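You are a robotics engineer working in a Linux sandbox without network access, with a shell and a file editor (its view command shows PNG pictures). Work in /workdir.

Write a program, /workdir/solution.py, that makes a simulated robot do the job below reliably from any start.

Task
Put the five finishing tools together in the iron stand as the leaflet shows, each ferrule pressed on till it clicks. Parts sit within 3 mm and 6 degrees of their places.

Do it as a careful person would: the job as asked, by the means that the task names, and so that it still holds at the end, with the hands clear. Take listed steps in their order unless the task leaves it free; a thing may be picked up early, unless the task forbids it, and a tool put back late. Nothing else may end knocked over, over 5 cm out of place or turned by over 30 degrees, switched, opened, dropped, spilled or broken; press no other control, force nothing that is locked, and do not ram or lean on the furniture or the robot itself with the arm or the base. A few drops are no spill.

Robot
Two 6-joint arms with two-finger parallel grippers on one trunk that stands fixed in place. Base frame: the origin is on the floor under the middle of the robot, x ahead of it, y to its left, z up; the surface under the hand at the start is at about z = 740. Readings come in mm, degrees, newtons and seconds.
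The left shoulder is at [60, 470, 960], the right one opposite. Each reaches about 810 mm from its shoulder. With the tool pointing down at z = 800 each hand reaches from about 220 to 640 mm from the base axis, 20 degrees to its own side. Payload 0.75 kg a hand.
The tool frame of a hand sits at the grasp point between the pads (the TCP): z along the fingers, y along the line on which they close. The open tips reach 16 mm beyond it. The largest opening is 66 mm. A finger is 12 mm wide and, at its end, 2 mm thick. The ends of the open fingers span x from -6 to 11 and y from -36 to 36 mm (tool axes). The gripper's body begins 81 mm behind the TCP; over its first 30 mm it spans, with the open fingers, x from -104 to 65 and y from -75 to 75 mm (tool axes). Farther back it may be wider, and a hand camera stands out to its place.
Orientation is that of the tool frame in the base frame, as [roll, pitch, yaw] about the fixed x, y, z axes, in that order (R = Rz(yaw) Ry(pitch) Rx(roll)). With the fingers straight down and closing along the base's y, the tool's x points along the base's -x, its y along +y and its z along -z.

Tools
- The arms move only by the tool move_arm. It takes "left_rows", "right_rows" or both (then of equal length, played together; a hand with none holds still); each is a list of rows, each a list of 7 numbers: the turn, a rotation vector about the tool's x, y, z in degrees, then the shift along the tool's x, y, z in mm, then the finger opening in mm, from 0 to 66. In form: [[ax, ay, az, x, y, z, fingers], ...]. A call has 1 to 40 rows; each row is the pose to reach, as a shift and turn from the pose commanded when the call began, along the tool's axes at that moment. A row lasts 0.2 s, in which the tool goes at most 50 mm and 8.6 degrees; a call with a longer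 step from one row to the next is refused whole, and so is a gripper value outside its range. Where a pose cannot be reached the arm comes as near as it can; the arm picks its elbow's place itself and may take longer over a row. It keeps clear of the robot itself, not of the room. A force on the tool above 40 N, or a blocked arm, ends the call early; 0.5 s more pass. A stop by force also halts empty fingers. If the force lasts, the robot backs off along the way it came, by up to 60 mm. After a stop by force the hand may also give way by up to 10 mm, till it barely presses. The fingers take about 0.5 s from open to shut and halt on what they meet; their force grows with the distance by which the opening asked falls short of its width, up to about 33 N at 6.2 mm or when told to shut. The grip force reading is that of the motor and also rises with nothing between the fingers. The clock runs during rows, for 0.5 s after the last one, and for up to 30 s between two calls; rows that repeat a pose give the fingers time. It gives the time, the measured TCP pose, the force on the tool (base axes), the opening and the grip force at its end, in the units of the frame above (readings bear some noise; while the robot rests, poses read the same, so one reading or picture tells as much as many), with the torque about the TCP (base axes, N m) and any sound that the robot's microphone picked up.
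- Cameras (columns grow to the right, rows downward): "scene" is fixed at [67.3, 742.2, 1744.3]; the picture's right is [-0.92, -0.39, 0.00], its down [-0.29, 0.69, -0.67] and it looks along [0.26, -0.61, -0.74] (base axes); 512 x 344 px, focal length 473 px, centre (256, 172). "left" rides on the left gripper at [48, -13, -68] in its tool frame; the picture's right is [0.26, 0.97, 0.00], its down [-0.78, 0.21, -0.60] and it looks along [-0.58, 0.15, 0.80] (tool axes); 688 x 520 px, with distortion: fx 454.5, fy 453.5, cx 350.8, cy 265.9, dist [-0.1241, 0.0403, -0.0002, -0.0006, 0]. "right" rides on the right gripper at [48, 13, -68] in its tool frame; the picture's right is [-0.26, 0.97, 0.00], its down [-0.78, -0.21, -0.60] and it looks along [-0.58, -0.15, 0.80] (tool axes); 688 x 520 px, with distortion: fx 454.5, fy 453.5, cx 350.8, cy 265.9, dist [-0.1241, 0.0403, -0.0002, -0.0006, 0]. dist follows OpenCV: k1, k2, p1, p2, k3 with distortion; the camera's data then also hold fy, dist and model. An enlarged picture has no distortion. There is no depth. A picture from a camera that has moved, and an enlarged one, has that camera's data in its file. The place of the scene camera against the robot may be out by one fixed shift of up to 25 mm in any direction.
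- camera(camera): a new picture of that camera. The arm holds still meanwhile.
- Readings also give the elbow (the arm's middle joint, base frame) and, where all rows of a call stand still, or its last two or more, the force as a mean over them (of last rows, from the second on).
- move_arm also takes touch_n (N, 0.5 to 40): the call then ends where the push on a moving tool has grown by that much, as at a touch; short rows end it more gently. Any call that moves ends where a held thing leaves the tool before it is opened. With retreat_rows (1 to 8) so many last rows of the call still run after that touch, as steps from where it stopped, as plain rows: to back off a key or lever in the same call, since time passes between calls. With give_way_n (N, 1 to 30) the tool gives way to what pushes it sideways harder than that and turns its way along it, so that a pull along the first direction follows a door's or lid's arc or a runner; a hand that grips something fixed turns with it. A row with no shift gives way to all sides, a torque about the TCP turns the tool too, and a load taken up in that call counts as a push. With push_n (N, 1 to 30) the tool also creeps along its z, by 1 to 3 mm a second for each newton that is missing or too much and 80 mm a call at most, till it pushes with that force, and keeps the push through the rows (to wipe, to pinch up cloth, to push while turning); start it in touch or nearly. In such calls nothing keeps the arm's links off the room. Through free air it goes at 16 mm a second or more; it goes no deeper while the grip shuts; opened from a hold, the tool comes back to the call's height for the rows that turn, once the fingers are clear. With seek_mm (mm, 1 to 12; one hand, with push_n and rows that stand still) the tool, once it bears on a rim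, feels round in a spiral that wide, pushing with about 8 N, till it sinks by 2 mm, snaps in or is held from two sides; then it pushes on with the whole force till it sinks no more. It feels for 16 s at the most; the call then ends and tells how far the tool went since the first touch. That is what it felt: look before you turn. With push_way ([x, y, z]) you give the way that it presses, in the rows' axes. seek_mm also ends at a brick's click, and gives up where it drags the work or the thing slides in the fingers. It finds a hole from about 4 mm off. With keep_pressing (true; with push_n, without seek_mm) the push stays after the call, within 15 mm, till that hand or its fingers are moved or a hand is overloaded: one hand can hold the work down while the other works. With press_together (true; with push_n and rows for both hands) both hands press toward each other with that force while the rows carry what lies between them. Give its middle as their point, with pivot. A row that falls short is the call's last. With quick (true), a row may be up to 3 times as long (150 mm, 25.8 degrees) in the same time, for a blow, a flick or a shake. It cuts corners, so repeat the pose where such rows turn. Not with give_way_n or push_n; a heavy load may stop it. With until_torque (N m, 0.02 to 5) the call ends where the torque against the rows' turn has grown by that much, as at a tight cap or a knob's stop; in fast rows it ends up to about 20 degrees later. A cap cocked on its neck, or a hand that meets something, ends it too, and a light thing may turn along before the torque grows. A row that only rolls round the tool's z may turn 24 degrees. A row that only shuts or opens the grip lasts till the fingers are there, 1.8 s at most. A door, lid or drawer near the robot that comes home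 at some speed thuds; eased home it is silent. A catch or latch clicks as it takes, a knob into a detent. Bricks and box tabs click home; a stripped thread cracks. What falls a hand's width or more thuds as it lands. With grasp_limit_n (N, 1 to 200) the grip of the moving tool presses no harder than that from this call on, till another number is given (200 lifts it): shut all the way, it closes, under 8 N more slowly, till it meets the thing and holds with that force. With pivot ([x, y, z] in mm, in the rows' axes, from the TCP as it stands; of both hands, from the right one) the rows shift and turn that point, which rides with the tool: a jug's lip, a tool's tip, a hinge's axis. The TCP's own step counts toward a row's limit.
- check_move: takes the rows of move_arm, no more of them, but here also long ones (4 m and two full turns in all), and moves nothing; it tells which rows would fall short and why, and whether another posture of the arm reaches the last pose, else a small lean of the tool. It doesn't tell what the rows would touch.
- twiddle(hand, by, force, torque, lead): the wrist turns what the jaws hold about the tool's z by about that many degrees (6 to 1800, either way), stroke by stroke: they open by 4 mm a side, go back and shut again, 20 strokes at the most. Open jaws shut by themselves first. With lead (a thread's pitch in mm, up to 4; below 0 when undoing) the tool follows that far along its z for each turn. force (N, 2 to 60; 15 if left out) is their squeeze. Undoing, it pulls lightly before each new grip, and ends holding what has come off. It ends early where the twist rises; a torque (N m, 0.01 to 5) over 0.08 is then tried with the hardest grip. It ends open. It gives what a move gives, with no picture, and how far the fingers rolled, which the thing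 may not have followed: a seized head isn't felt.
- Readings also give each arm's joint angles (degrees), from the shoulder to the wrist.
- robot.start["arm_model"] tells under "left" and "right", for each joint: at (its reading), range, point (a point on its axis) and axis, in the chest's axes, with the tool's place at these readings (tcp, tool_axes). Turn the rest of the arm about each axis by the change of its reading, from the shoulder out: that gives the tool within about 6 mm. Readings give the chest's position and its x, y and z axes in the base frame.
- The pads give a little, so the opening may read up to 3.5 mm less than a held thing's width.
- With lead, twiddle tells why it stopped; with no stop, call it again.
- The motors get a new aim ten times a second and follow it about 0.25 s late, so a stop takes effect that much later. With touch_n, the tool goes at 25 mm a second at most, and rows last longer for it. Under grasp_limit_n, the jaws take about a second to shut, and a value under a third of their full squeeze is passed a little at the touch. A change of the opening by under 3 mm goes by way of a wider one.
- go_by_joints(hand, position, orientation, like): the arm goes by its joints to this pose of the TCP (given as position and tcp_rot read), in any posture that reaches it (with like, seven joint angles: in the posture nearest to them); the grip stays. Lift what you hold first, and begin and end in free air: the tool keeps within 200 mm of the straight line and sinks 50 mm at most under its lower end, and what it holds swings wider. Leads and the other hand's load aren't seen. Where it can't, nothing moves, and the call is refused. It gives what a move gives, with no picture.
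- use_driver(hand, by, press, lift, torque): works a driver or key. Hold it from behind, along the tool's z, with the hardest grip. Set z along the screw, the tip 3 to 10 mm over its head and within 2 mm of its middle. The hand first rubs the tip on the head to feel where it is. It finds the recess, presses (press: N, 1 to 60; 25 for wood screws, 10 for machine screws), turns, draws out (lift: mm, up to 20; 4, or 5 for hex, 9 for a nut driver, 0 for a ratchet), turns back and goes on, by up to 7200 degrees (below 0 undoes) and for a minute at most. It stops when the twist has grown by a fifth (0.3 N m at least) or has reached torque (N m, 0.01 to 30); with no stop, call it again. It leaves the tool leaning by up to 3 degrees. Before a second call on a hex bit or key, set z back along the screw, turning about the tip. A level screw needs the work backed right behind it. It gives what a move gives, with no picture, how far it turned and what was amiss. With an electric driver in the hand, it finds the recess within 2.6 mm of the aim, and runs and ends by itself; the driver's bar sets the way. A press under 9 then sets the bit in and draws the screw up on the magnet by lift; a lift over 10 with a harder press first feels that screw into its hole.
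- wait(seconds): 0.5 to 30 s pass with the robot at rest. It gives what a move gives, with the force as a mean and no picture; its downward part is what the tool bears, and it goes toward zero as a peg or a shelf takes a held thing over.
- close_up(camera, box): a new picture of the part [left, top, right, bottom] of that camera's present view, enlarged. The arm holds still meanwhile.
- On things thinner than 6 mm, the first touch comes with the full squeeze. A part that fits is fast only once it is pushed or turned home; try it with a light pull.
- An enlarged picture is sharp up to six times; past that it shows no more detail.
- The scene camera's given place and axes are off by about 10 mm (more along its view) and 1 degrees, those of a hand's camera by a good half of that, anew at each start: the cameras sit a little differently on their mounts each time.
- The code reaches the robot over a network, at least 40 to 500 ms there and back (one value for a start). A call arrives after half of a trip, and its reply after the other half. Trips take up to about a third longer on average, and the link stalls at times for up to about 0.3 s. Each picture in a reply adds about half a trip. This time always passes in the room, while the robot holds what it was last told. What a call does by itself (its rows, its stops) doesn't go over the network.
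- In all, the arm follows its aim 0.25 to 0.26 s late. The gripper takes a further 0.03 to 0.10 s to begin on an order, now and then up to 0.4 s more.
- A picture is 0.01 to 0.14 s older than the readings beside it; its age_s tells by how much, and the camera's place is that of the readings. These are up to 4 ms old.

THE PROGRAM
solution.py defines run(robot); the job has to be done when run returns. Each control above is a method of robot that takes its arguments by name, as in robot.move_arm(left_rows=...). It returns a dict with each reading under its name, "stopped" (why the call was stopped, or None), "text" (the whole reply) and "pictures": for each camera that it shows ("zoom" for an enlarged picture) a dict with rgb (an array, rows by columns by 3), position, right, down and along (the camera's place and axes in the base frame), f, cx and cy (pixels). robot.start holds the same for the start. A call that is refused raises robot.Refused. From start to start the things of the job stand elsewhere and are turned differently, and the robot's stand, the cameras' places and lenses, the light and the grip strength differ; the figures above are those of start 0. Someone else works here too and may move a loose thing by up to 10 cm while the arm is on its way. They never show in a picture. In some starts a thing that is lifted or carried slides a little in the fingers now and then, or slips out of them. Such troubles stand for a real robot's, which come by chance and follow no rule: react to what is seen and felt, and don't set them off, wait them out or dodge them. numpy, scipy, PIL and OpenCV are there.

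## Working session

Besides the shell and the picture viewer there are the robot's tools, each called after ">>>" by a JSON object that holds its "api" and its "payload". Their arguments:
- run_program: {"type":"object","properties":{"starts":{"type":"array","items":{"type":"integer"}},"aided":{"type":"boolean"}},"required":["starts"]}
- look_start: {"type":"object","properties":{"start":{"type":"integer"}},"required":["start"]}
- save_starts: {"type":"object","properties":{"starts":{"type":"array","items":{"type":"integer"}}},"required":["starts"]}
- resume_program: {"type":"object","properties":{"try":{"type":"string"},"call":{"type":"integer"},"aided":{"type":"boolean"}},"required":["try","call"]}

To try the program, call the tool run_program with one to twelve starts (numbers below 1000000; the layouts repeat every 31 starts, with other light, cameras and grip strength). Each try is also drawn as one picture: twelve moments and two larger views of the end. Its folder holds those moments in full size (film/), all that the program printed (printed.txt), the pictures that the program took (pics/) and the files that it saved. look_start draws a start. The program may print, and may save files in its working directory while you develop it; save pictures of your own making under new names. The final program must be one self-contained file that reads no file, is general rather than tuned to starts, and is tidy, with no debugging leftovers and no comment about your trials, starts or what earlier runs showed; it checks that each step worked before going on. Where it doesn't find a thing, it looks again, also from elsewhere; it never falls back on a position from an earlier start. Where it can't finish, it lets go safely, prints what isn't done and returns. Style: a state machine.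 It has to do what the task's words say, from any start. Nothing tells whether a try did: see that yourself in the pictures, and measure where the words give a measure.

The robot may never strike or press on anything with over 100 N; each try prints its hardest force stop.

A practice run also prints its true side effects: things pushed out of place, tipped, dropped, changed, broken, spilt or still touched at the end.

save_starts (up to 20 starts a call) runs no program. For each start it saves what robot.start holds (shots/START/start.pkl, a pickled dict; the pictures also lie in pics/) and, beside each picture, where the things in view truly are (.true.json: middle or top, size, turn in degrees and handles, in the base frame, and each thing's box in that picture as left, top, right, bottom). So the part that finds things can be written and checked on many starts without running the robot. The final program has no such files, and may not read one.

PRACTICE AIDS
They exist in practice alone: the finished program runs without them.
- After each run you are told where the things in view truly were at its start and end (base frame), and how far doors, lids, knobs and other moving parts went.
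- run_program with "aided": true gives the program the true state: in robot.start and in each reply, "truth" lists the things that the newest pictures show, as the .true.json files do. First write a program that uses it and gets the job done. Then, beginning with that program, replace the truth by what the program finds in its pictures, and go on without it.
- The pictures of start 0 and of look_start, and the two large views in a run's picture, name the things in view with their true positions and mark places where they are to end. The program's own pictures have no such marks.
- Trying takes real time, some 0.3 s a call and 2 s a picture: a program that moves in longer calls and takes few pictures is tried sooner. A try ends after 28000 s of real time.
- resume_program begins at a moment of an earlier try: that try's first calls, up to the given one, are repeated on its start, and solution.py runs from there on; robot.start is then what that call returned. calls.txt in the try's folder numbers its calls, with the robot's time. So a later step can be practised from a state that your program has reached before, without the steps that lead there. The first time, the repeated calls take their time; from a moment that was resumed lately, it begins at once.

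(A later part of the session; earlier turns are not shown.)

```bash
cd /workdir; cat src/h_find.py
```

```text
# ---------------------------------------------------------------------------------------------------------------------
# Finding things that are not known yet
# ---------------------------------------------------------------------------------------------------------------------

COLOURS = [colour for colour, _ in TOOLS]
MAP_CORNER, MAP_SIZE = np.array([60.0, -480.0]), (780, 1100)      # 1 mm cells, rows along x
LEVELS = np.array([9, 14, 19, 24, 29, 35, 55, 77, 87, 91, 101, 119, 132, 200])
PLATFORM = 175                                                      # the robot's own platform reaches to this x
WORK_AREA = np.array([[175, -400], [800, 540]])


def in_work_area(points):
    return ((points[..., :2] > WORK_AREA[0]) & (points[..., :2] < WORK_AREA[1])).all(-1)


def explained(shot, grow):
    """The mask of the fingers and of all known things."""
    return np.any([shot.silhouette(thing, grow) for thing in shot.poses if shot.may_show(thing)], axis=0)


def rings(shot, height, radii, mask, least):
    """The centres of level rings of some radii at a height, the clearest first."""
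    corners = shot.on_level(shot.picture.size * np.array([[0, 0], [0, 1], [1, 0], [1, 1]]), height)[:, :2]
    low, high = np.maximum(corners.min(0), WORK_AREA[0]), np.minimum(corners.max(0), WORK_AREA[1])
    if (high - low).min() < 30:
        return []
    x, y = np.meshgrid(*map(np.arange, low, high))
    points = np.dstack([x, y, x * 0 + TABLE + height])
    pixels = shot.pixels(points)
    valid = shot.in_view(points) & (sample(mask.view(np.uint8), pixels) > 0)
    field = edge_field(sample(shot.picture.halved(0).tone, pixels)) * valid[..., None]
    offsets = np.stack(np.meshgrid(*[np.arange(-15.0, 16)] * 2), -1).reshape(-1, 2)
    band = sum(np.exp(-(norm(offsets) - radius) ** 2 / 1.2) for radius in radii)
    kernel = (doubled(unit(offsets)) * (band / band.sum())[:, None]).reshape(31, 31, 2)
    score = sum(cv2.filter2D(field[..., k].astype(np.float32), -1, kernel[..., k]) for k in (0, 1))
    peaks = (score > least) & (score == cv2.dilate(score, np.ones((13, 13))))
    return points[peaks][np.argsort(-score[peaks])[:8]]


def blobs(shot, mask, least, most):
    """The patches of a mask whose area lies between two values (square mm), each as its pixels."""
    count, labels, stats, _ = cv2.connectedComponentsWithStats(cv2.morphologyEx(
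        mask.view(np.uint8), cv2.MORPH_CLOSE, np.ones((5, 5))))
    for k in np.flatnonzero(stats[1:, cv2.CC_STAT_AREA] > least) + 1:
        pixels = np.argwhere(labels == k)[:, ::-1]
        middle = shot.on_level(pixels.mean(0), 10)
        if least < len(pixels) / shot.scale(middle) ** 2 < most and in_work_area(middle):
            yield pixels


def best_fit(fits):
    return max(filter(None, fits), key=lambda fit: fit.agreement, default=None)


def try_poses(shot, kind, poses, give, count=2):
    """The best fit of a kind from a few of many rough poses; give is how far off they may be, in mm."""
    scored = [(shot.roughly(kind.shape, T), k) for k, T in enumerate(poses)] if len(poses) > count else None
    chosen = [poses[k] for _, k in sorted(scored, reverse=True)[:count]] if scored else poses
    things = [Thing(kind, T) for T in chosen]
    return best_fit(shot.fit(thing, relative_doubt(shot.hand, thing) + thing.freedom * give ** 2 + spread(0.1, 0.1),
                             pinned=True) for thing in things)


def find_stand(shot):
    holes = rings(shot, STAND_HEIGHT - 1, [12.4], ~explained(shot, 2), 0.4)
    pairs = [(a, b) for a, b in itertools.combinations(holes, 2) if abs(norm(b - a) - 50) < 5]
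    poses = [pose(rz(heading(b - a)), (*a[:2], TABLE)) @ pose(None, (-x, 0, 0))
             for a, b in pairs[:3] for x in SOCKETS[:-1]]
    fit = try_poses(shot, STAND, poses, 3, 3)
    if fit and fit.agreement > 0.6 and fit.shown > 0.55 and fit.shares["dark"] > 0.6:
        beyond = apply(fit.pose, [(x, y, STAND_HEIGHT) for x in (-150, 150) for y in (-15, 0, 15)])
        ends = [end[shot.in_view(end) & ~shot.hidden(end, [shot.fingers])] for end in (beyond[:3], beyond[3:])]
        rims = apply(fit.pose, [(x, 0, STAND_HEIGHT) for x in (-120, 120)])
        if any(len(end) > 1 and shot.shares(shot.pixels(end))["dark"] == 0 and shot.in_view(rim)
               and shot.shares(shot.pixels(rim[None]))["dark"] for end, rim in zip(ends, rims)):
            yield fit


def lacquers(fit):
    return {colour: fit.shares[colour] * (0.5 if colour == "white" else 1) for colour in COLOURS}


def find_standing_handles(shot):
    wood = cv2.dilate((shot.painted("wood") & ~explained(shot, 2)).view(np.uint8), np.ones((7, 7))).view(bool)
    for top in rings(shot, HANDLE_LENGTH, [7.5, 3.4], wood, 0.3) if wood.any() else ():
        fit = try_poses(shot, HANDLE, [pose(None, (*top[:2], TABLE))], 1.5)
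        if fit and fit.agreement > 0.58 and fit.whole > 0.5 and max(lacquers(fit).values()) > 0.13:
            yield fit


def steel(fit):
    return sum(fit.shares[name] for name in ("white", "table", "dark", "other")) > 0.85 and fit.shares["white"] > 0.12


def on_bare_table(shot, fit, share):
    """Whether the table shows round so much of a fit."""
    around = apply(fit.pose, fit.kind.shape.middle) + level(circle(fit.kind.shape.radius + 4), 0)
    around = around[shot.in_view(around) & ~shot.hidden(around, shot.poses)]
    return shot.shares(shot.pixels(around))["table"] > share


def find_standing_ferrules(shot):
    for top in rings(shot, 13.5, [9.85, 7.7], ~explained(shot, 2), 0.27):
        fit = try_poses(shot, FERRULE, [pose(None, (*top[:2], TABLE))], 1.5)
        if fit and fit.agreement > 0.55 and fit.whole > 0.7 and steel(fit) and on_bare_table(shot, fit, 0.4):
            yield fit


def placed(shot, pixels, rests, shape, step):
    """Each of some rests, turned every so many degrees and set where a patch of the picture shows."""
    turned = [spin(2, turn) @ rest for rest in rests for turn in np.arange(0, 360, step) * DEG]
    spots = [shot.on_level((pixels.min(0) + pixels.max(0) + 2 * pixels.mean(0)) / 4, apply(T, shape.middle)[2] - TABLE)
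             for T in turned]
    return [shifted(T, (*spot[:2], 0)) for T, spot in zip(turned, spots)]


def find_heads(shot, kinds, leaning):
    for pixels in (patch for names in (["yellow", "wood"], ["yellow"])
                   for patch in blobs(shot, shot.painted(*names) & ~explained(shot, 2), 200, 1700)):
        around = cv2.convexHull(pixels)[:, 0] * 1.3 - 0.3 * pixels.mean(0)
        if shot.shares(around)["table"] < 0.2 or shot.shares(pixels)["yellow"] < 0.15:
            continue
        fits = [try_poses(shot, kind, placed(shot, pixels, kind.rests, kind.shape, 15), 3, 1 + (kind.fold == 0))
                for kind in kinds]
        if leaning and max((fit.agreement for fit in fits if fit), default=0) < 0.6:
            for kind in leaning:
                rolls = np.arange(0, 360 / kind.fold, 30) * DEG if kind.fold else [0]
                tilts = np.arange(30, 131, 20) * DEG
                rests = [resting(kind.shape, ry(tilt) @ rz(roll)) for tilt in tilts for roll in rolls]
                fits.append(try_poses(shot, kind, placed(shot, pixels, rests, kind.shape, 20), 6, 4))
        fit = best_fit(fits)
        if fit and fit.agreement > 0.55 and fit.whole > 0.7 and fit.shares["yellow"] + fit.shares["wood"] > 0.5:
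            if shot.misfit(fit.kind.shape, fit.pose) < 0.14:
                yield fit


def find_lying_handles(shot, colours):
    for colour in colours:
        for pixels in blobs(shot, shot.painted(colour, "wood") & ~explained(shot, 2), 700, 3500):
            fit = try_poses(shot, HANDLE, placed(shot, pixels, HANDLE.rests[1:], HANDLE.shape, 8), 3)
            if fit and fit.agreement > 0.6 and fit.whole > 0.6 and fit.shares[colour] > 0.4:
                yield fit


def find_lying_ferrules(shot):
    for pixels in blobs(shot, shot.painted("white", "dark", "other") & ~explained(shot, 2), 50, 700):
        fit = try_poses(shot, FERRULE, placed(shot, pixels, FERRULE.rests[1:], FERRULE.shape, 20)[:9], 3, 3)
        if fit and fit.agreement > 0.55 and fit.whole > 0.7 and steel(fit) and on_bare_table(shot, fit, 0.5):
            yield fit


class Chart:
    """What else stands on the table, carved from pictures: low clutter, and the leaflets and the wall at the back."""

    def __init__(self, shots=()):
        self.clutter = np.full(MAP_SIZE, 101, np.uint8)
        paper = np.broadcast_to(np.arange(MAP_SIZE[0])[:, None] + MAP_CORNER[0] > 570, MAP_SIZE)
        if shots:
            self.clutter, paper = self.carve(shots)
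        self.clutter[:int(PLATFORM - MAP_CORNER[0])] = 101
        self.wall = sum(sign * cv2.distanceTransform(side.astype(np.uint8), cv2.DIST_L2, 5)
                        for sign, side in ((1, ~paper), (-1, paper)))

    @staticmethod
    def carve(shots):
        views = []
        for shot in shots:
            shot.hand.q, q = shot.q, shot.hand.q
            shot.settle()
            table = cv2.morphologyEx(shot.painted("table").view(np.uint8), cv2.MORPH_OPEN, np.ones((3, 3)))
            marks = np.where(table, 1, np.where(shot.painted("white"), 6, 2)) * ~explained(shot, 4)
            views.append((shot, marks.astype(np.uint8)))
            shot.hand.q = q

        def marks_at(points):
            result = np.zeros(len(points), np.uint8)
            for shot, marks in views:
                some = np.flatnonzero(shot.in_view(points))
                result[some] |= sample(marks, shot.pixels(points[some]), cv2.INTER_NEAREST)
            return result

        cells = np.stack(np.mgrid[0.5:MAP_SIZE[0]:2, 0.5:MAP_SIZE[1]:2], -1) + MAP_CORNER
        ground = marks_at(level(cells.reshape(-1, 2), TABLE + 2)).reshape(cells.shape[:2])
        solid = cv2.morphologyEx((ground % 4 == 2).view(np.uint8), cv2.MORPH_OPEN, np.ones((3, 3))).view(bool)
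        heights = np.zeros(solid.shape, np.uint8)
        for top in LEVELS[LEVELS < 30]:
            heights[solid] = top
            solid[solid] = marks_at(level(cells[solid], TABLE + top)) % 2 == 0
        white = cv2.morphologyEx((ground == 6).view(np.uint8), cv2.MORPH_CLOSE, np.ones((3, 3)))
        white = cv2.morphologyEx(white, cv2.MORPH_OPEN, np.ones((5, 41))).view(bool)
        behind_table = np.cumsum(ground % 2, 0) > 20
        paper = np.logical_or.accumulate(white & behind_table & (cells[..., 0] > 520), 0)
        return [layer.repeat(2, 0).repeat(2, 1) for layer in (heights, paper)]


# ---------------------------------------------------------------------------------------------------------------------
# The world: all that the pictures have told
# ---------------------------------------------------------------------------------------------------------------------

class World:
    def __init__(self, robot):
        self.belief = Belief()
        self.hands = [Hand(robot, side, self.belief) for side in SHOULDERS]
        self.things = []
        self.label_evidence = 0.0
        self.chart = Chart()

    def all(self, kind, colour=None):
        return [thing for thing in self.things if thing.kind is kind and colour in (None, thing.colour)]

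    @property
    def stand(self):
        return next(iter(self.all(STAND)), None)

    @property
    def stand_known(self):
        return self.stand is not None and self.label_evidence > 1.5

    def forget(self, thing):
        self.things.remove(thing)
        self.belief.remove(thing)
        self.label_evidence *= thing.kind is not STAND

    def put(self, thing, T, give, holder=None, fitted=False):
        """Notes that a thing has been taken up, set down or fitted, at a pose that may be off by so much freedom."""
        thing.holder, thing.fitted = holder, fitted
        thing.local = inv(holder.tool()) @ T if holder else T
        thing.misses = 0
        self.belief.reset(thing, thing.freedom * give ** 2)

    def anchor(self):
        """From now on the stand counts as the fixed point, and all else is in doubt against it."""
        self.belief.update(lambda: (np.zeros(6), self.stand.rows(self.belief)), np.linalg.inv(spread(0.02, 0.01)))

    def digest(self, hand, data):
        """Brings the belief up to date with a picture."""
        shot = Shot(hand, data, self.things)
        hand.note_view()
        shot.settle()
        if hand.finger_views < 3 and not hand.load:
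            hand.finger_views += bool(self.track(shot, shot.fingers))
        order = sorted(self.things, key=lambda thing: (thing.misses, thing.hits < 2, -thing.kind.shape.radius))
        shot.fits = {thing: self.track(shot, thing) for thing in order if shot.may_show(thing)}
        for thing in order:
            if thing.misses >= min(thing.hits, 2) and thing.loose:
                self.forget(thing)
        shot.settle()
        if shot.fits.get(self.stand):
            self.read_label(shot)
        return shot

    def track(self, shot, thing):
        """Finds a known thing in a picture where it was, or else near it if it fits clearly better there."""
        doubt = 2 * relative_doubt(shot.hand, thing) + spread(0.15, 0.15)
        fit = shot.fit(thing, doubt + slack_of(thing) * 0.3 ** 2, 2)
        if not fit or not fit.telling:
            return None
        for give in () if thing is shot.fingers else (3.5, 7) if thing.holder else (3.5,):
            wider = None if fit.good else shot.fit(thing, doubt + slack_of(thing) * give ** 2, 2)
            if wider and wider.good and wider.agreement > fit.agreement + 0.1:
                fit = wider
        if fit.good or thing.holder and fit.agreement > 0.4:
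            self.absorb(shot, thing, fit)
            return fit
        thing.misses += fit.whole > 0.6 and fit.count > 50 and fit.agreement < 0.42
        return None

    def absorb(self, shot, thing, fit):
        """Updates the belief by a fit. What is too surprising is put down to the thing having given."""
        gives = [0, 0.2, 0.5, 1.2, 3, 7] if thing in self.things else [0]
        surprises = [fit.surprise(shot.hand, thing, slack_of(thing) * give ** 2) for give in gives]
        k = next(k for k, surprise in enumerate(surprises) if surprise < max(18, surprises[-1] + 10))
        if gives[k]:
            self.belief.loosen(thing, thing.freedom * gives[k] ** 2)
        self.belief.update(fit.observer(shot.hand, thing), fit.information / max(surprises[k] / 12, 1))
        thing.hits, thing.misses = thing.hits + 1, 0
        if thing.kind is HANDLE:
            thing.likeness = {colour: thing.likeness.get(colour, 0) + share for colour, share in lacquers(fit).items()}
            thing.colour = max(thing.likeness, key=thing.likeness.get)
        shot.settle()

    def read_label(self, shot):
        """Turns the stand's frame so that the label is where it belongs."""
        stand = self.stand
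        for sign, T in ((1, stand.pose), (-1, stand.pose @ spin(2, np.pi))):
            points = apply(T, LABEL)
            facing = -unit(shot.eye - points.mean(0)) @ T[:3, 1]
            points = points[shot.in_view(points) & ~shot.hidden(points, shot.screens(stand, T))]
            if facing * shot.scale(T[:3, 3]) > 0.35 and len(points) > 15:
                light = sample(shot.picture.tone, shot.pixels(points)).mean(-1)
                beside = apply(T, LABEL + [44, 0, 0])
                beside = beside[shot.in_view(beside) & ~shot.hidden(beside, shot.screens(stand, T))]
                if len(beside) > 10:
                    contrast = np.median(light) - np.median(sample(shot.picture.tone, shot.pixels(beside)).mean(-1))
                    self.label_evidence += sign * np.clip(contrast / 25 - 1, -1, 1)
        if self.label_evidence < 0:
            stand.local, self.label_evidence = stand.local @ spin(2, np.pi), -self.label_evidence

    def identify(self, shot, head):
        """Weighs which motif a head bears and takes the likeliest. What looks like none of them is no head."""
        T, fits = head.pose, {}
        for kind in HEADS.values():
            rolls = [T @ spin(2, roll) for roll in np.arange(0, 360 / (kind.fold or 360), 12) * DEG]
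            options = sorted(rolls, key=lambda option: -shot.roughly(kind.shape, option))[:2]
            if head.loose:
                rests = [spin(2, heading(T[:3, 2])) @ rest for rest in kind.rests if abs(rest[2, 2] - T[2, 2]) < 0.3]
                options = options[:2 - len(rests)] + [
                    shifted(rest, (apply(T, 30 * UP) - apply(rest, 30 * UP)) * [1, 1, 0]) for rest in rests]
            doubt = relative_doubt(shot.hand, head) + spread(1.2, 4)
            fits[kind] = best_fit(shot.fit(Thing(kind, option), doubt, instead=head) for option in options)
        if not all(fit and fit.shown > 0.45 for fit in fits.values()):
            return
        if max(fit.agreement for fit in fits.values()) < 0.45:
            if not head.close_looks and head.loose:
                self.forget(head)
            return
        for kind, fit in fits.items():
            likeness = fit.agreement - 2 * shot.misfit(kind.shape, fit.pose, instead=head)
            head.likeness[kind] = head.likeness.get(kind, 0) + likeness * min(shot.scale(head.middle), 6)
        best = max(head.likeness, key=head.likeness.get)
        head.close_looks += 1
        if best is not head.kind:
            head.kind, head.local = best, head.local @ inv(T) @ fits[best].expected
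            self.belief.loosen(head, spread(1.2, 4))
            self.absorb(shot, head, fits[best])

    def discover(self, shot, thorough=False):
        """Adds what a picture shows beyond the known things."""
        colours = [colour for colour in COLOURS if not self.all(HANDLE, colour)]
        heads = [kind for kind in HEADS.values() if not self.all(kind)]
        finders = [find_stand(shot) if not self.stand else (), find_standing_handles(shot),
                   find_lying_handles(shot, colours) if thorough else (),
                   find_heads(shot, HEADS.values(), heads if thorough else []), find_standing_ferrules(shot),
                   find_lying_ferrules(shot) if thorough and len(self.all(FERRULE)) < 5 else ()]
        for fit in itertools.chain(*finders):
            thing = Thing(fit.kind, fit.expected)
            if all(norm(other.middle - thing.middle) > 9 for other in self.things):
                self.things.append(thing)
                self.belief.add(thing, thing.freedom * 5 ** 2 + spread((60, 60, 0), (0, 0, 10)))
                self.absorb(shot, thing, fit)
```

```bash
cd /workdir; cat src/i_plan.py
```

```text
# ---------------------------------------------------------------------------------------------------------------------
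# Planning: free room, postures, grasps and paths
# ---------------------------------------------------------------------------------------------------------------------

PARKED = np.array([0, -15, 105, 0, 90, 0]) * DEG
BACK_OFF = 55.0
RELAY_COST = 5.0


def cell_of(spots):
    cells = np.clip((spots - MAP_CORNER + 0.5).astype(int), 0, np.array(MAP_SIZE) - 1)
    return cells[..., 0] * MAP_SIZE[1] + cells[..., 1]


class Obstacles:
    """The table, the leaning leaflets behind it and everything on it, as upright prisms."""

    def __init__(self, things, chart):
        self.wall = chart.wall
        heights = np.zeros(MAP_SIZE, np.uint8)
        pieces = [apply(thing.pose, piece) for thing in things for piece in thing.kind.shape.pieces]
        for piece in sorted(pieces, key=lambda piece: piece[:, 2].max()):
            outline = cv2.convexHull(np.round((piece[:, :2] - MAP_CORNER)[:, ::-1] * 8).astype(np.int32))
            top = LEVELS[np.searchsorted(LEVELS[:-1], piece[:, 2].max() - TABLE - 0.7)]
            cv2.fillConvexPoly(heights, outline, int(top), cv2.LINE_8, 3)
        heights = np.maximum(heights, chart.clutter)
        self.levels = np.intersect1d(LEVELS, np.flatnonzero(np.bincount(heights.ravel()))).astype(np.float32)
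        self.gaps = np.zeros((heights.size, len(self.levels)), np.uint8)
        for k, top in enumerate(self.levels):
            distance = cv2.distanceTransform((heights < top).view(np.uint8), cv2.DIST_L2, 5)
            self.gaps[:, k] = np.minimum(distance * 3, 255).ravel()

    def distance(self, points):
        height = points[..., 2] - TABLE
        result = 0.97 * self.wall.ravel()[cell_of(points[..., :2] - height[..., None] * [0.24, 0])].astype(float)
        low = height < self.levels.max(initial=-100) + 80
        if low.any():
            aside = self.gaps[cell_of(points[low][:, :2])] / np.float32(3)
            above = height[low][:, None].astype(np.float32) - self.levels
            outside = np.sqrt((aside ** 2 + np.maximum(above, 0) ** 2).min(1))
            inside = np.where(aside == 0, above, 0).min(1)
            result[low] = np.minimum(result[low], np.where(inside < 0, inside, outside))
        return result

    def room(self, tools, balls):
        """How much room is left round balls (x, y, z, radius) that ride with the tool, at each tool pose."""
        return (self.distance(apply(tools, balls[:, :3])) - balls[:, 3]).min(-1)


def headroom(tools, balls):
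    """The same for the table."""
    return (tools[..., 2, :3] @ balls[:, :3].T + tools[..., 2, 3:] - balls[:, 3]).min(-1) - TABLE


def load_balls(kind, local):
    """Balls that enclose a part held at a pose in the tool's frame."""
    corners = kind.shape.corners
    points = corners[np.unique(np.round(corners / 4), axis=0, return_index=True)[1]]
    middle = np.linspace(corners[:, 2].min(), corners[:, 2].max(), 9)[1:-1]
    radius = kind.width / 2
    return np.r_[np.c_[apply(local, points), np.zeros(len(points))],
                 np.c_[apply(local, middle[:, None] * UP), np.full(len(middle), radius)]]


def strain(q):
    """The cost of postures near a joint's limit, near full stretch or near a straight wrist."""
    inside = np.minimum(q - LOWEST, HIGHEST - q) / DEG
    cost = (np.maximum(0, 1 - inside / [15, 7, 30, 25, 25, 15]) ** 2).sum(-1) * 3 + 0.15 * abs(q[..., 3])
    return np.where((inside > 2).all(-1), cost, np.inf)


def backed(tools, distance):
    return tools @ pose(None, (0, 0, -distance))


def reach_cost(hand, obstacles, tools, width, least):
    """The cost of gripping at each tool pose: posture and room, there and on the way in."""
    low = headroom(tools, gripper_balls(width - 1))
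    cost = np.where(low > -1.3, strain(hand.joints(tools)) + 2 * np.exp(-np.maximum(low, -2) / 1.2), np.inf)
    able = np.isfinite(cost)
    others = [strain(hand.joints(T)) for T in (backed(tools[able], BACK_OFF), shifted(tools[able], 35 * UP))]
    cost[able] += 0.2 * sum(others)
    room = np.full(cost.shape, np.inf)
    balls = gripper_balls(width + 6)
    for distance in (0, 10, 22, 37, BACK_OFF):
        able = np.isfinite(cost) & (room > least)
        room[able] = np.minimum(room[able], obstacles.room(backed(tools[able], distance), balls) + 0.01 * distance)
    return np.where(room > least, cost + 6 * np.exp(-np.maximum(room, least) / 1.5), np.inf)


def gripping_cost(hand, obstacles, tools, width, least):
    """As reach_cost, for fingers that do not point upward; closing out of level costs extra."""
    able = (tools[..., 2, 2] < 0.15) & (abs(tools[..., 2, 1]) < 0.72)
    cost = np.full(able.shape, np.inf)
    cost[able] = reach_cost(hand, obstacles, tools[able], width, least) + 10 * tools[able][:, 2, 1] ** 2
    return cost


def alike(kind, T):
    """The poses that look like T, turned about the part's axis."""
    return T @ spin(2, HEADINGS[::len(HEADINGS) // kind.fold if kind.fold else 1])


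def blindness(hand, kind, grasps):
    """The cost of a camera that looks across the part's axis, since it judges distance worse than direction."""
    sight = unit(apply(grasps, PINCH) - apply(grasps, hand.mount[:3, 3]))
    return 0.0 if kind is HANDLE else 2.5 * (1 - sight[..., 2] ** 2)


def fitting_costs(hand, obstacles, kind, goal):
    """The cost of fitting a part with each of its listed grasps, at the best of the turns that look alike."""
    cost = gripping_cost(hand, obstacles, goal @ kind.grasps, kind.width, 0.5) + blindness(hand, kind, kind.grasps)
    step = len(HEADINGS) // kind.fold if kind.fold else 1
    return np.min([np.roll(cost, k, -1) for k in range(0, len(HEADINGS), step)], axis=0)


class Pick:
    """The best of many random grasps of a part, counting what it then costs to fit it or to set it down again."""

    def __init__(self, hands, obstacles, kind, T, fits, relay_cost, least=0.5, count=3000):
        self.cost, self.hand = np.inf, None
        chance = np.random.default_rng(count)
        for hand, fit in zip(hands, fits):
            radial = heading(T[:3, 3] - hand.base[:3, 3])
            tilt, side = chance.uniform(0, 1.25, count), chance.normal(radial, 0.8, count)
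            way = (spin(2, side) @ spin(1, np.pi - tilt))[:, :3, 2] @ T[:3, :3]
            lean, around = np.arccos(-way[:, 2]), np.arctan2(way[:, 1], way[:, 0])
            flip = chance.integers(0, 2, count)
            cant = chance.choice([0, 0, 0.3, 0.7], count) * chance.uniform(-1, 1, count)
            grasps = kind.grasp(lean, flip * np.pi + cant, around)
            askew = abs(grasps[:, 2, 1])
            able = (lean > kind.lean_range[0]) & (lean < kind.lean_range[1]) & (askew < kind.most_askew)
            row = abs(lean[:, None] - kind.leans).argmin(1)
            onward = fit[row, flip, np.round(around / HEADINGS[1]).astype(int)] + 25 * abs(cant)
            onward[abs(lean - kind.leans[row]) > 4 * DEG] = np.inf
            onward = np.minimum(onward, relay_cost + 3 * abs(lean - kind.natural_lean))
            cost = np.full(count, np.inf)
            for low, high in ((-1, 0.01), (0.01, 0.25), (0.25, 1)):
                some = able & (askew > low) & (askew <= high) & (onward + 10 * askew < cost.min())
                cost[some] = gripping_cost(hand, obstacles, T @ grasps[some], kind.width + 14 * max(low, 0), least)
                cost[some] += onward[some] + 10 * askew[some]
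            best = cost.argmin()
            if cost[best] < self.cost:
                self.cost, self.hand, self.grasp, self.askew = cost[best], hand, grasps[best], askew[best]


def cheapest(cost, count):
    """A mask of the few lowest finite costs."""
    return np.isfinite(cost) & (cost <= np.partition(cost.ravel(), count - 1)[count - 1])


def free_spots(obstacles, count):
    """Places on the table, within reach of the hands, with room round them."""
    spots = np.array([(x, y) for x in range(260, 500, 15) for y in range(-240, 300, 15)], float)
    room = obstacles.gaps[cell_of(spots), 0] / 3
    score = np.minimum(room, 60) - 0.03 * abs(spots[:, 1]) - 0.02 * abs(spots[:, 0] - 350)
    for _ in range(count):
        spot = spots[score.argmax()]
        if score.max() > 20:
            yield spot
        score[norm(spots - spot) < 70] = 0


def resting_costs(hand, obstacles, kind, rests, grasps):
    """The cost of each grasp at each pose on the table, for each of the turns that look alike."""
    turns = alike(kind, np.eye(4))
    tools = rests[:, None, None] @ turns[:, None] @ grasps
    skew = abs(tools[..., 2, 1]) + (tools[..., 2, 2] > -0.2)
    able = skew < skew.min(1, keepdims=True) + 0.1
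    able[:, np.arange(len(turns)) % 3 > 0] &= len(turns) < len(HEADINGS) or kind.name in HEADS
    cost = np.full(able.shape, np.inf)
    cost[able] = gripping_cost(hand, obstacles, tools[able], kind.width, 1.0)
    return cost


def plan_relay(hands, hand, now, later, kind, grasp, fits):
    """Where to set a held part down, so that a hand can fit it later: the cost, and the part's pose."""
    head = kind.name in HEADS
    rests = np.array([spin(2, turn, (*spot, 0)) @ rest for spot in free_spots(now, 8)
                      for rest in kind.rests[:-1] for turn in (HEADINGS[::3] if head else [0])]).reshape(-1, 4, 4)
    down = resting_costs(hand, now, kind, rests, grasp[None])[..., 0]
    able = np.isfinite(down.min(1))
    if not able.any():
        return np.inf, None
    rests, down = rests[able], down[able]
    tools = kind.rests[0] @ alike(kind, np.eye(4))[:, None, None, None] @ kind.grasps
    skew = (abs(tools[..., 2, 1]) + (tools[..., 2, 2] > -0.2)).min(0)
    distinct = np.arange(len(HEADINGS)) < len(HEADINGS) // (kind.fold or len(HEADINGS))
    onward = np.full(len(rests), 20.0)
    for other, fit in zip(hands, fits):
        chosen = cheapest(np.where(distinct, fit + 10 * skew ** 2, np.inf), 6)
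        cost = resting_costs(other, later, kind, rests, kind.grasps[chosen]).min(1) + fit[chosen]
        onward = np.minimum(onward, cost.min(1, initial=np.inf))
    best = (down.min(1) + onward).argmin()
    return down[best].min() + onward[best], alike(kind, rests[best])[down[best].argmin()]


def plan_view(hand, obstacles, point, distance, toward):
    """A posture from which the camera sees a point between the fingers, about along a direction; and its cost."""
    tilt, side, roll = np.meshgrid(np.arange(-32, 81, 8) * DEG, np.arange(-75, 76, 25) * DEG, np.arange(-2, 3) * 0.7)
    radial = heading(point - hand.base[:3, 3])
    tools = (spin(2, radial + side, point) @ spin(1, np.pi - tilt) @ spin(2, roll)).reshape(-1, 4, 4)
    eye = hand.mount[:3, 3]
    sight = unit(np.array([6, 0, 28]) - eye)
    tools = tools @ pose(None, -eye - distance * sight)
    q = hand.joints(tools)
    cost = 0.2 * strain(q) + 8 * (1 - tools[:, :3, :3] @ sight @ toward) + 0.1 * norm(q - hand.q)
    able = np.isfinite(cost)
    balls = gripper_balls(OPEN)
    room = np.minimum(obstacles.room(tools[able], balls), headroom(tools[able], balls))
    cost[able] += np.where(room > 15, 0, np.inf)
    best = np.where(np.isfinite(cost), cost, np.inf).argmin()
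    return q[best], cost[best] if np.isfinite(cost[best]) else np.inf


def plan_path(hand, obstacles, goal, balls):
    """Joint waypoints to a posture, as low as leaves room; near its ends the path may be as tight as they are."""
    def room(q):
        tools = hand.frames(q)[-1]
        return np.minimum(obstacles.room(tools, balls), headroom(tools, balls)), tools[..., :3, 3]

    ends = np.array([hand.q, goal])
    end_room, end_points = room(ends)

    def shortfall(a, b):
        left, points = room(np.linspace(a, b, int(abs(b - a) @ [55, 55, 40, 20, 20, 10]) + 3))
        wanted = (end_room - 2 + 0.12 * norm(points[:, None] - end_points)).min(1, initial=14)
        return max((wanted - left).max(), 0)

    def raised(q):
        T = hand.tool(q)
        inward = unit((hand.base - T)[:3, 3] * [1, 1, 0])
        steps = [(30, 0), (60, 0), (95, 0), (95, 50), (135, 0), (135, 60), (190, 60), (190, 140)]
        vias = [(up + back / 2, hand.joints(shifted(T, up * UP + back * inward))) for up, back in steps]
        return [(0, q, 0)] + [(cost, via, shortfall(q, via)) for cost, via in vias if within_limits(via)]

    pairs = sorted(itertools.product(raised(hand.q), raised(goal)), key=lambda pair: pair[0][0] + pair[1][0])
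    best = (np.inf, None)
    for detour in (0, 0.3, 0.6, 1):
        for (_, a, short_a), (_, b, short_b) in pairs[::-4 if detour else 1]:
            if max(short_a, short_b) < best[0]:
                middle = (a + b) / 2
                middle[1:5] += detour * (PARKED - middle)[1:5]
                path = [a, middle, b] if detour else [a, b]
                short = max(short_a, short_b, *map(shortfall, path, path[1:]))
                best = min(best, (short, [*path, goal]), key=lambda option: option[0])
                if short == 0:
                    return best[1]
    return best[1] if best[0] < 10 else None
```

```bash
cd /workdir; cat src/j_skill.py
```

```text
# ---------------------------------------------------------------------------------------------------------------------
# Skills: looking, travelling, picking up, setting down and fitting, with one hand at a time
# ---------------------------------------------------------------------------------------------------------------------

class Mishap(Exception):
    """Something went otherwise than planned, so the job takes stock anew."""


ROUGH, FAIR = tolerance(2, 2.5, 3, 4), tolerance(0.9, 0.8, 1.8, 2.5)
HOVER, DIP, MOST_DIPS = 2.9, 4.2, 12        # a part is lined up so high over a mouth, then aimed so deep below it


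def excess(error):
    """The largest share of a weighted miss: aside, in height, in tilt or in turn."""
    return max(norm(error[:2]), abs(error[2]), norm(error[3:5]), abs(error[5]))


def squared(kind, tool, T):
    """The pose that a part at T takes when the fingers shut on it: centred between them, and square to them."""
    local = inv(tool) @ T
    axis = local[:3, 2]
    grip = local[:3, 3] + axis * np.clip((PINCH - local[:3, 3]) @ axis, 0, 2 * kind.shape.middle[2])
    return tool @ pose(turn_onto(axis, unit(axis * [1, 0, 1])), grip * [1, 0, 1]) @ pose(None, -grip) @ local


def likeliest_spot(misses, capture):
    """How far aside of its believed place a mouth is best sought, given the spots at which dips have missed it."""
    spots = np.dstack(np.meshgrid(*[np.linspace(-3, 3, 31) * capture] * 2))
    chance = (1 + (norm(spots) / (0.8 * capture)) ** 2) ** -2.5
    for miss in misses:
        chance *= 1 - 0.7 * np.exp(-(norm(spots - miss) / capture) ** 4)
    return np.r_[spots.reshape(-1, 2)[cv2.GaussianBlur(chance, (0, 0), 4).argmax()], 0]


class Worker:
    def __init__(self, robot):
        self.robot = robot
        self.world = World(robot)
        self.hands = self.world.hands
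        self.hand = self.hands[0]
        self.hint = None            # where something was last known to be before it went missing

    def obstacles(self, *without):
        return Obstacles([thing for thing in self.world.things if not thing.holder and thing not in without],
                         self.world.chart)

    # Looking

    def look(self, thorough=False):
        side = self.hand.side
        shot = self.world.digest(self.hand, self.robot.camera(camera=side)["pictures"][side])
        self.world.discover(shot, thorough)
        return shot

    def look_closely(self, point, radius):
        """Takes an enlarged picture of so many mm round a point, as far as that is in view."""
        hand, lens = self.hand, self.hand.lens
        point = apply(inv(hand.camera()), point)
        half = np.clip(radius * lens.focal[0] / max(point[2], 40) / lens.size[1], 0.09, 0.4) * lens.size
        middle = np.clip(lens.project(point), half, lens.size - half)
        box = np.rint([*middle - half, *middle + half]).astype(int).tolist()
        return self.world.digest(hand, self.robot.close_up(camera=hand.side, box=box)["pictures"]["zoom"])

    def study(self, head):
        """Looks closely at a head to tell its motif. Tells whether it is still taken to be what it was."""
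        kind = head.kind
        shot = self.look_closely(head.middle, 36)
        if head in self.world.things:
            self.world.identify(shot, head)
        return head in self.world.things and head.kind is kind

    def go_to_view(self, point, distance, toward=-UP):
        """Brings the camera of the handier hand to where it sees a point. Tells whether one could."""
        obstacles = self.obstacles()
        views = [(*plan_view(hand, obstacles, point, distance, unit(toward)), hand) for hand in self.hands]
        q, cost, hand = min(views, key=lambda view: view[1] + 1.0 * (view[2] is not self.hand))
        if np.isfinite(cost):
            self.use(hand)
            self.travel(q, OPEN)
        return np.isfinite(cost)

    # Moving

    def verify(self, done):
        """Raises a mishap where a move was stopped or the load is gone."""
        hand = self.hand
        if not done:
            hand.regain(10 * (hand.tool()[2, :3] if hand.load else -UP))
            raise Mishap("the move was stopped")
        if hand.slipped:
            raise Mishap("the part slipped out")

    def use(self, hand):
        if hand is not self.hand:
            self.travel(PARKED)
            self.hand = hand

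    def travel(self, q, opening=None):
        hand = self.hand
        balls = gripper_balls(max(hand.width, opening or 0))
        if hand.load:
            balls = np.r_[balls, load_balls(hand.load.kind, hand.load.local)]
        path = plan_path(hand, self.obstacles(), q, balls) if within_limits(q) else None
        if path is None:
            raise Mishap("there is no way")
        legs = [[via] for via, before in zip(path, [hand.q, *path]) if norm(via - before) > 1e-6]
        if opening is not None and len(legs) > 1 and opening != hand.opening:
            self.verify(hand.follow(legs[:1]))
            legs = legs[1:]
        hand.opening = hand.opening if opening is None else opening
        self.verify(hand.follow(legs))

    def glide(self, tool):
        """Goes straight to a tool pose near by."""
        start = self.hand.tool()
        path = self.hand.joints(np.array([nudged(start, gap(start, tool) * share) for share in (1 / 3, 2 / 3, 1)]))
        if not within_limits(path, -2 * DEG).all():
            raise Mishap("that is out of reach")
        self.verify(self.hand.follow([path], 12))

    def miss(self, tool, point):
        """The nudge about a point (tool frame) that would bring the tool to a pose."""
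        return gap(self.hand.tool() @ pose(None, point), tool @ pose(None, point))

    def steer(self, tool, point, weights, tries):
        """Nudges the tool till its weighted miss of a pose is small."""
        hand = self.hand
        for _ in range(tries):
            error = weights @ self.miss(tool, point)
            if excess(error) < 1:
                return
            self.verify(hand.nudge(cheapest_change(weights @ hand.motion(apply(hand.tool(), point)), error)))

    def approach(self, tool, point, way, stations, tolerances=ROUGH):
        """Closes in on a tool pose along a direction, making good the miss at each of some distances short of it."""
        for left in stations:
            via = shifted(tool, -way * left)
            if norm(self.miss(via, point)[:3]) > 7:
                self.glide(via)
            self.steer(via, point, np.diag(1 / (ROUGH if left else tolerances)), 4 if left else 10)

    def back_off(self):
        start = self.hand.tool()
        for distance in (7, 20, BACK_OFF):
            if within_limits(self.hand.joints(backed(start, distance))):
                self.glide(backed(start, distance))

    def rise(self, *heights):
        start = self.hand.tool()
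        for height in heights:
            if within_limits(self.hand.joints(shifted(start, height * UP))):
                self.glide(shifted(start, height * UP))

    # Picking up and setting down

    def room_at(self, tool, obstacles, opening):
        """The room that is left at a tool pose and on the way to it."""
        way = np.array([backed(tool, distance) for distance in (0, 10, 22, 37)])
        return obstacles.room(way, gripper_balls(opening)).min()

    def widest(self, tool, part, narrowest):
        """As wide an opening as leaves room."""
        obstacles, lowest = self.obstacles(part), headroom(tool, gripper_balls(0)) - 1
        for opening in narrowest + np.array([12, 8, 4]):
            if self.room_at(tool, obstacles, opening) > 3 and headroom(tool, gripper_balls(opening)) > lowest:
                return opening
        return narrowest

    def confirm(self, part, grasp, planned):
        """Looks whether a part is still where its grasp was planned."""
        self.hint = part.middle
        if not (self.look().fits.get(part) or self.look_closely(part.middle, 45).fits.get(part)):
            part.misses += 1
            raise Mishap("the part is not to be seen")
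        drift = gap(planned, part.pose @ grasp)
        if norm(drift[:3]) > 5 or norm(drift[3:]) > 7 * DEG:
            raise Mishap("the part has moved")

    def grip(self, part, pick):
        """Goes to a part and shuts the fingers on it, having made sure that it is still there and the way free."""
        self.use(pick.hand)
        hand, kind, planned = self.hand, part.kind, part.pose @ pick.grasp
        opening = self.widest(planned, part, kind.width + 6 + 14 * pick.askew)
        room = self.room_at(planned, self.obstacles(part), opening)
        self.travel(hand.joints(backed(planned, BACK_OFF)), opening)
        self.confirm(part, pick.grasp, planned)
        if kind.name in HEADS and part.loose and not self.study(part):
            raise Mishap("it is another head")
        clear = np.clip(22 - apply(inv(pick.grasp), kind.shape.corners)[:, 2].min(), 8, BACK_OFF)
        self.approach(part.pose @ pick.grasp, PINCH, planned[:3, 2], [clear])
        self.confirm(part, pick.grasp, planned)
        tool = part.pose @ pick.grasp
        if self.room_at(tool, self.obstacles(part), opening) < min(room, 0) - 4:
            raise Mishap("something is in the way")
        tool = shifted(tool, UP * max(0, 0.3 - headroom(tool, gripper_balls(kind.width))))
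        self.approach(tool, PINCH, tool[:3, 2], [left for left in (18, 5) if left < clear - 4] + [0], kind.grip_tolerance)
        self.verify(hand.set_fingers(0))
        if abs(hand.width + 1.5 - kind.width) > 3.5:
            self.verify(hand.set_fingers(opening))
            raise Mishap("the fingers missed the part")
        hand.load = part
        self.world.put(part, squared(kind, hand.tool(), part.pose), 1.5, holder=hand)

    def let_go(self, T, give, fitted=False):
        hand, part = self.hand, self.hand.load
        opening = self.widest(hand.tool(), part, part.kind.width + 6)
        hand.load = None
        self.world.put(part, T, give, fitted=fitted)
        self.hint = part.middle
        self.verify(hand.set_fingers(opening))
        self.back_off()

    def set_down(self, rest):
        """Lowers the held part onto the table till it goes no farther, and lets go of it."""
        hand, part = self.hand, self.hand.load
        tool = lambda: rest @ inv(part.local)
        off = lambda: part.middle - apply(rest, part.kind.shape.middle)
        self.travel(hand.joints(shifted(tool(), 22 * UP)))
        self.look()
        low = min(headroom(tool(), gripper_balls(hand.width)), 0)
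        self.approach(shifted(tool(), -low * UP), apply(part.local, part.kind.shape.middle), -UP, (8, 2.5))
        for _ in range(3):
            if off()[2] + low < -0.5 or self.press(tool(), off()[2] + low + 1.5, FAIR) < 0.5:
                break
        self.let_go(shifted(rest, off() * [1, 1, 0]), 2.5)

    def press(self, tool, step, tolerances):
        """Pushes the held part down by a step, on the upright line through a tool pose. Tells how far it went."""
        hand, part = self.hand, self.hand.load
        before = part.pose[2, 3]
        error = self.miss(tool, part.local[:3, 3])
        error[2] = -step
        J = hand.motion(part.pose[:3, 3])
        self.verify(hand.nudge(cheapest_change(J / tolerances[:, None], error / tolerances), False))
        return before - part.pose[2, 3]

    # Fitting

    def look_at_joint(self, mouth):
        """Looks how the held part stands to the mouth that it is to enter."""
        part = self.hand.load
        radius = 22 if part.kind is FERRULE else 40
        if part.kind is HANDLE or not self.look_closely(mouth[:3, 3] + 0.3 * radius * UP, radius).fits.get(part):
            self.look()
        if part.misses > 2:
            raise Mishap("the held part is not to be seen")

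    def enter(self, place):
        """Lines the held part up just over its place and dips it, time and again, till it goes in."""
        hand, part = self.hand, self.hand.load
        kind = part.kind
        tolerances = tolerance(0.22 + 0.44 * kind.capture, 1.9, 2, 2.5 if kind.fold else 15)
        mouth = lambda: place() @ pose(None, kind.depth * UP)
        tool = lambda shift: shifted(mouth(), shift) @ inv(part.local)
        off = lambda: (part.pose - mouth())[:3, 3]
        self.approach(tool(0 * UP), part.local[:3, 3], -UP, [11])
        if kind is FERRULE:
            self.look_at_joint(mouth())
        self.approach(tool(0 * UP), part.local[:3, 3], -UP, [5])
        misses = []
        for _ in range(MOST_DIPS):
            self.look_at_joint(mouth())
            aside = likeliest_spot(misses, kind.capture)
            dip = hand.motion(part.pose[:3, 3])[:3, 1]          # the shoulder alone dips the most steadily
            weights = np.diag(1 / tolerances)
            weights[:2, 2] = -dip[:2] / dip[2] / tolerances[:2]
            self.steer(tool(aside + dip / dip[2] * HOVER), part.local[:3, 3], weights, 10)
            self.verify(hand.nudge(np.eye(6)[1] * -(off()[2] + DIP) / dip[2], False))
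            spot = off()[:2]
            if off()[2] > -2 and (norm(spot - aside[:2]) < 1.3 * kind.capture or abs(off()[2]) > 1):
                self.press(tool(np.r_[spot, 0]), 3.5, tolerances / [1, 1, 2, 1, 1, 1])
            if off()[2] < -2:
                return
            misses.append(spot)
            self.verify(hand.nudge(np.eye(6)[1] * (HOVER + 0.5 - off()[2]) / dip[2], False))
        raise Mishap("the part does not go in")

    def push_home(self, place):
        """Pushes the held part down till it sits, and a ferrule till it has clicked."""
        hand, part = self.hand, self.hand.load
        tolerances = tolerance(0.6, 0.8, 1.2, 0.8 if part.kind.fold else 8)
        left = lambda: (part.pose - place())[2, 3]
        extra, clicks = 0.0, hand.clicks
        for _ in range(16):
            went = self.press(place() @ inv(part.local), np.clip(left() + 2.5, 2.5, 5) + extra, tolerances)
            part.clicked |= hand.clicks > clicks
            extra += 2 * (went < 0.7)
            sits = part.clicked if part.kind is FERRULE else left() < 2 and went < 0.7
            if sits or extra > 8 or left() < -3:
                break
        self.verify(hand.nudge(np.zeros(6), False))
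        part.clicked |= hand.clicks > clicks
```

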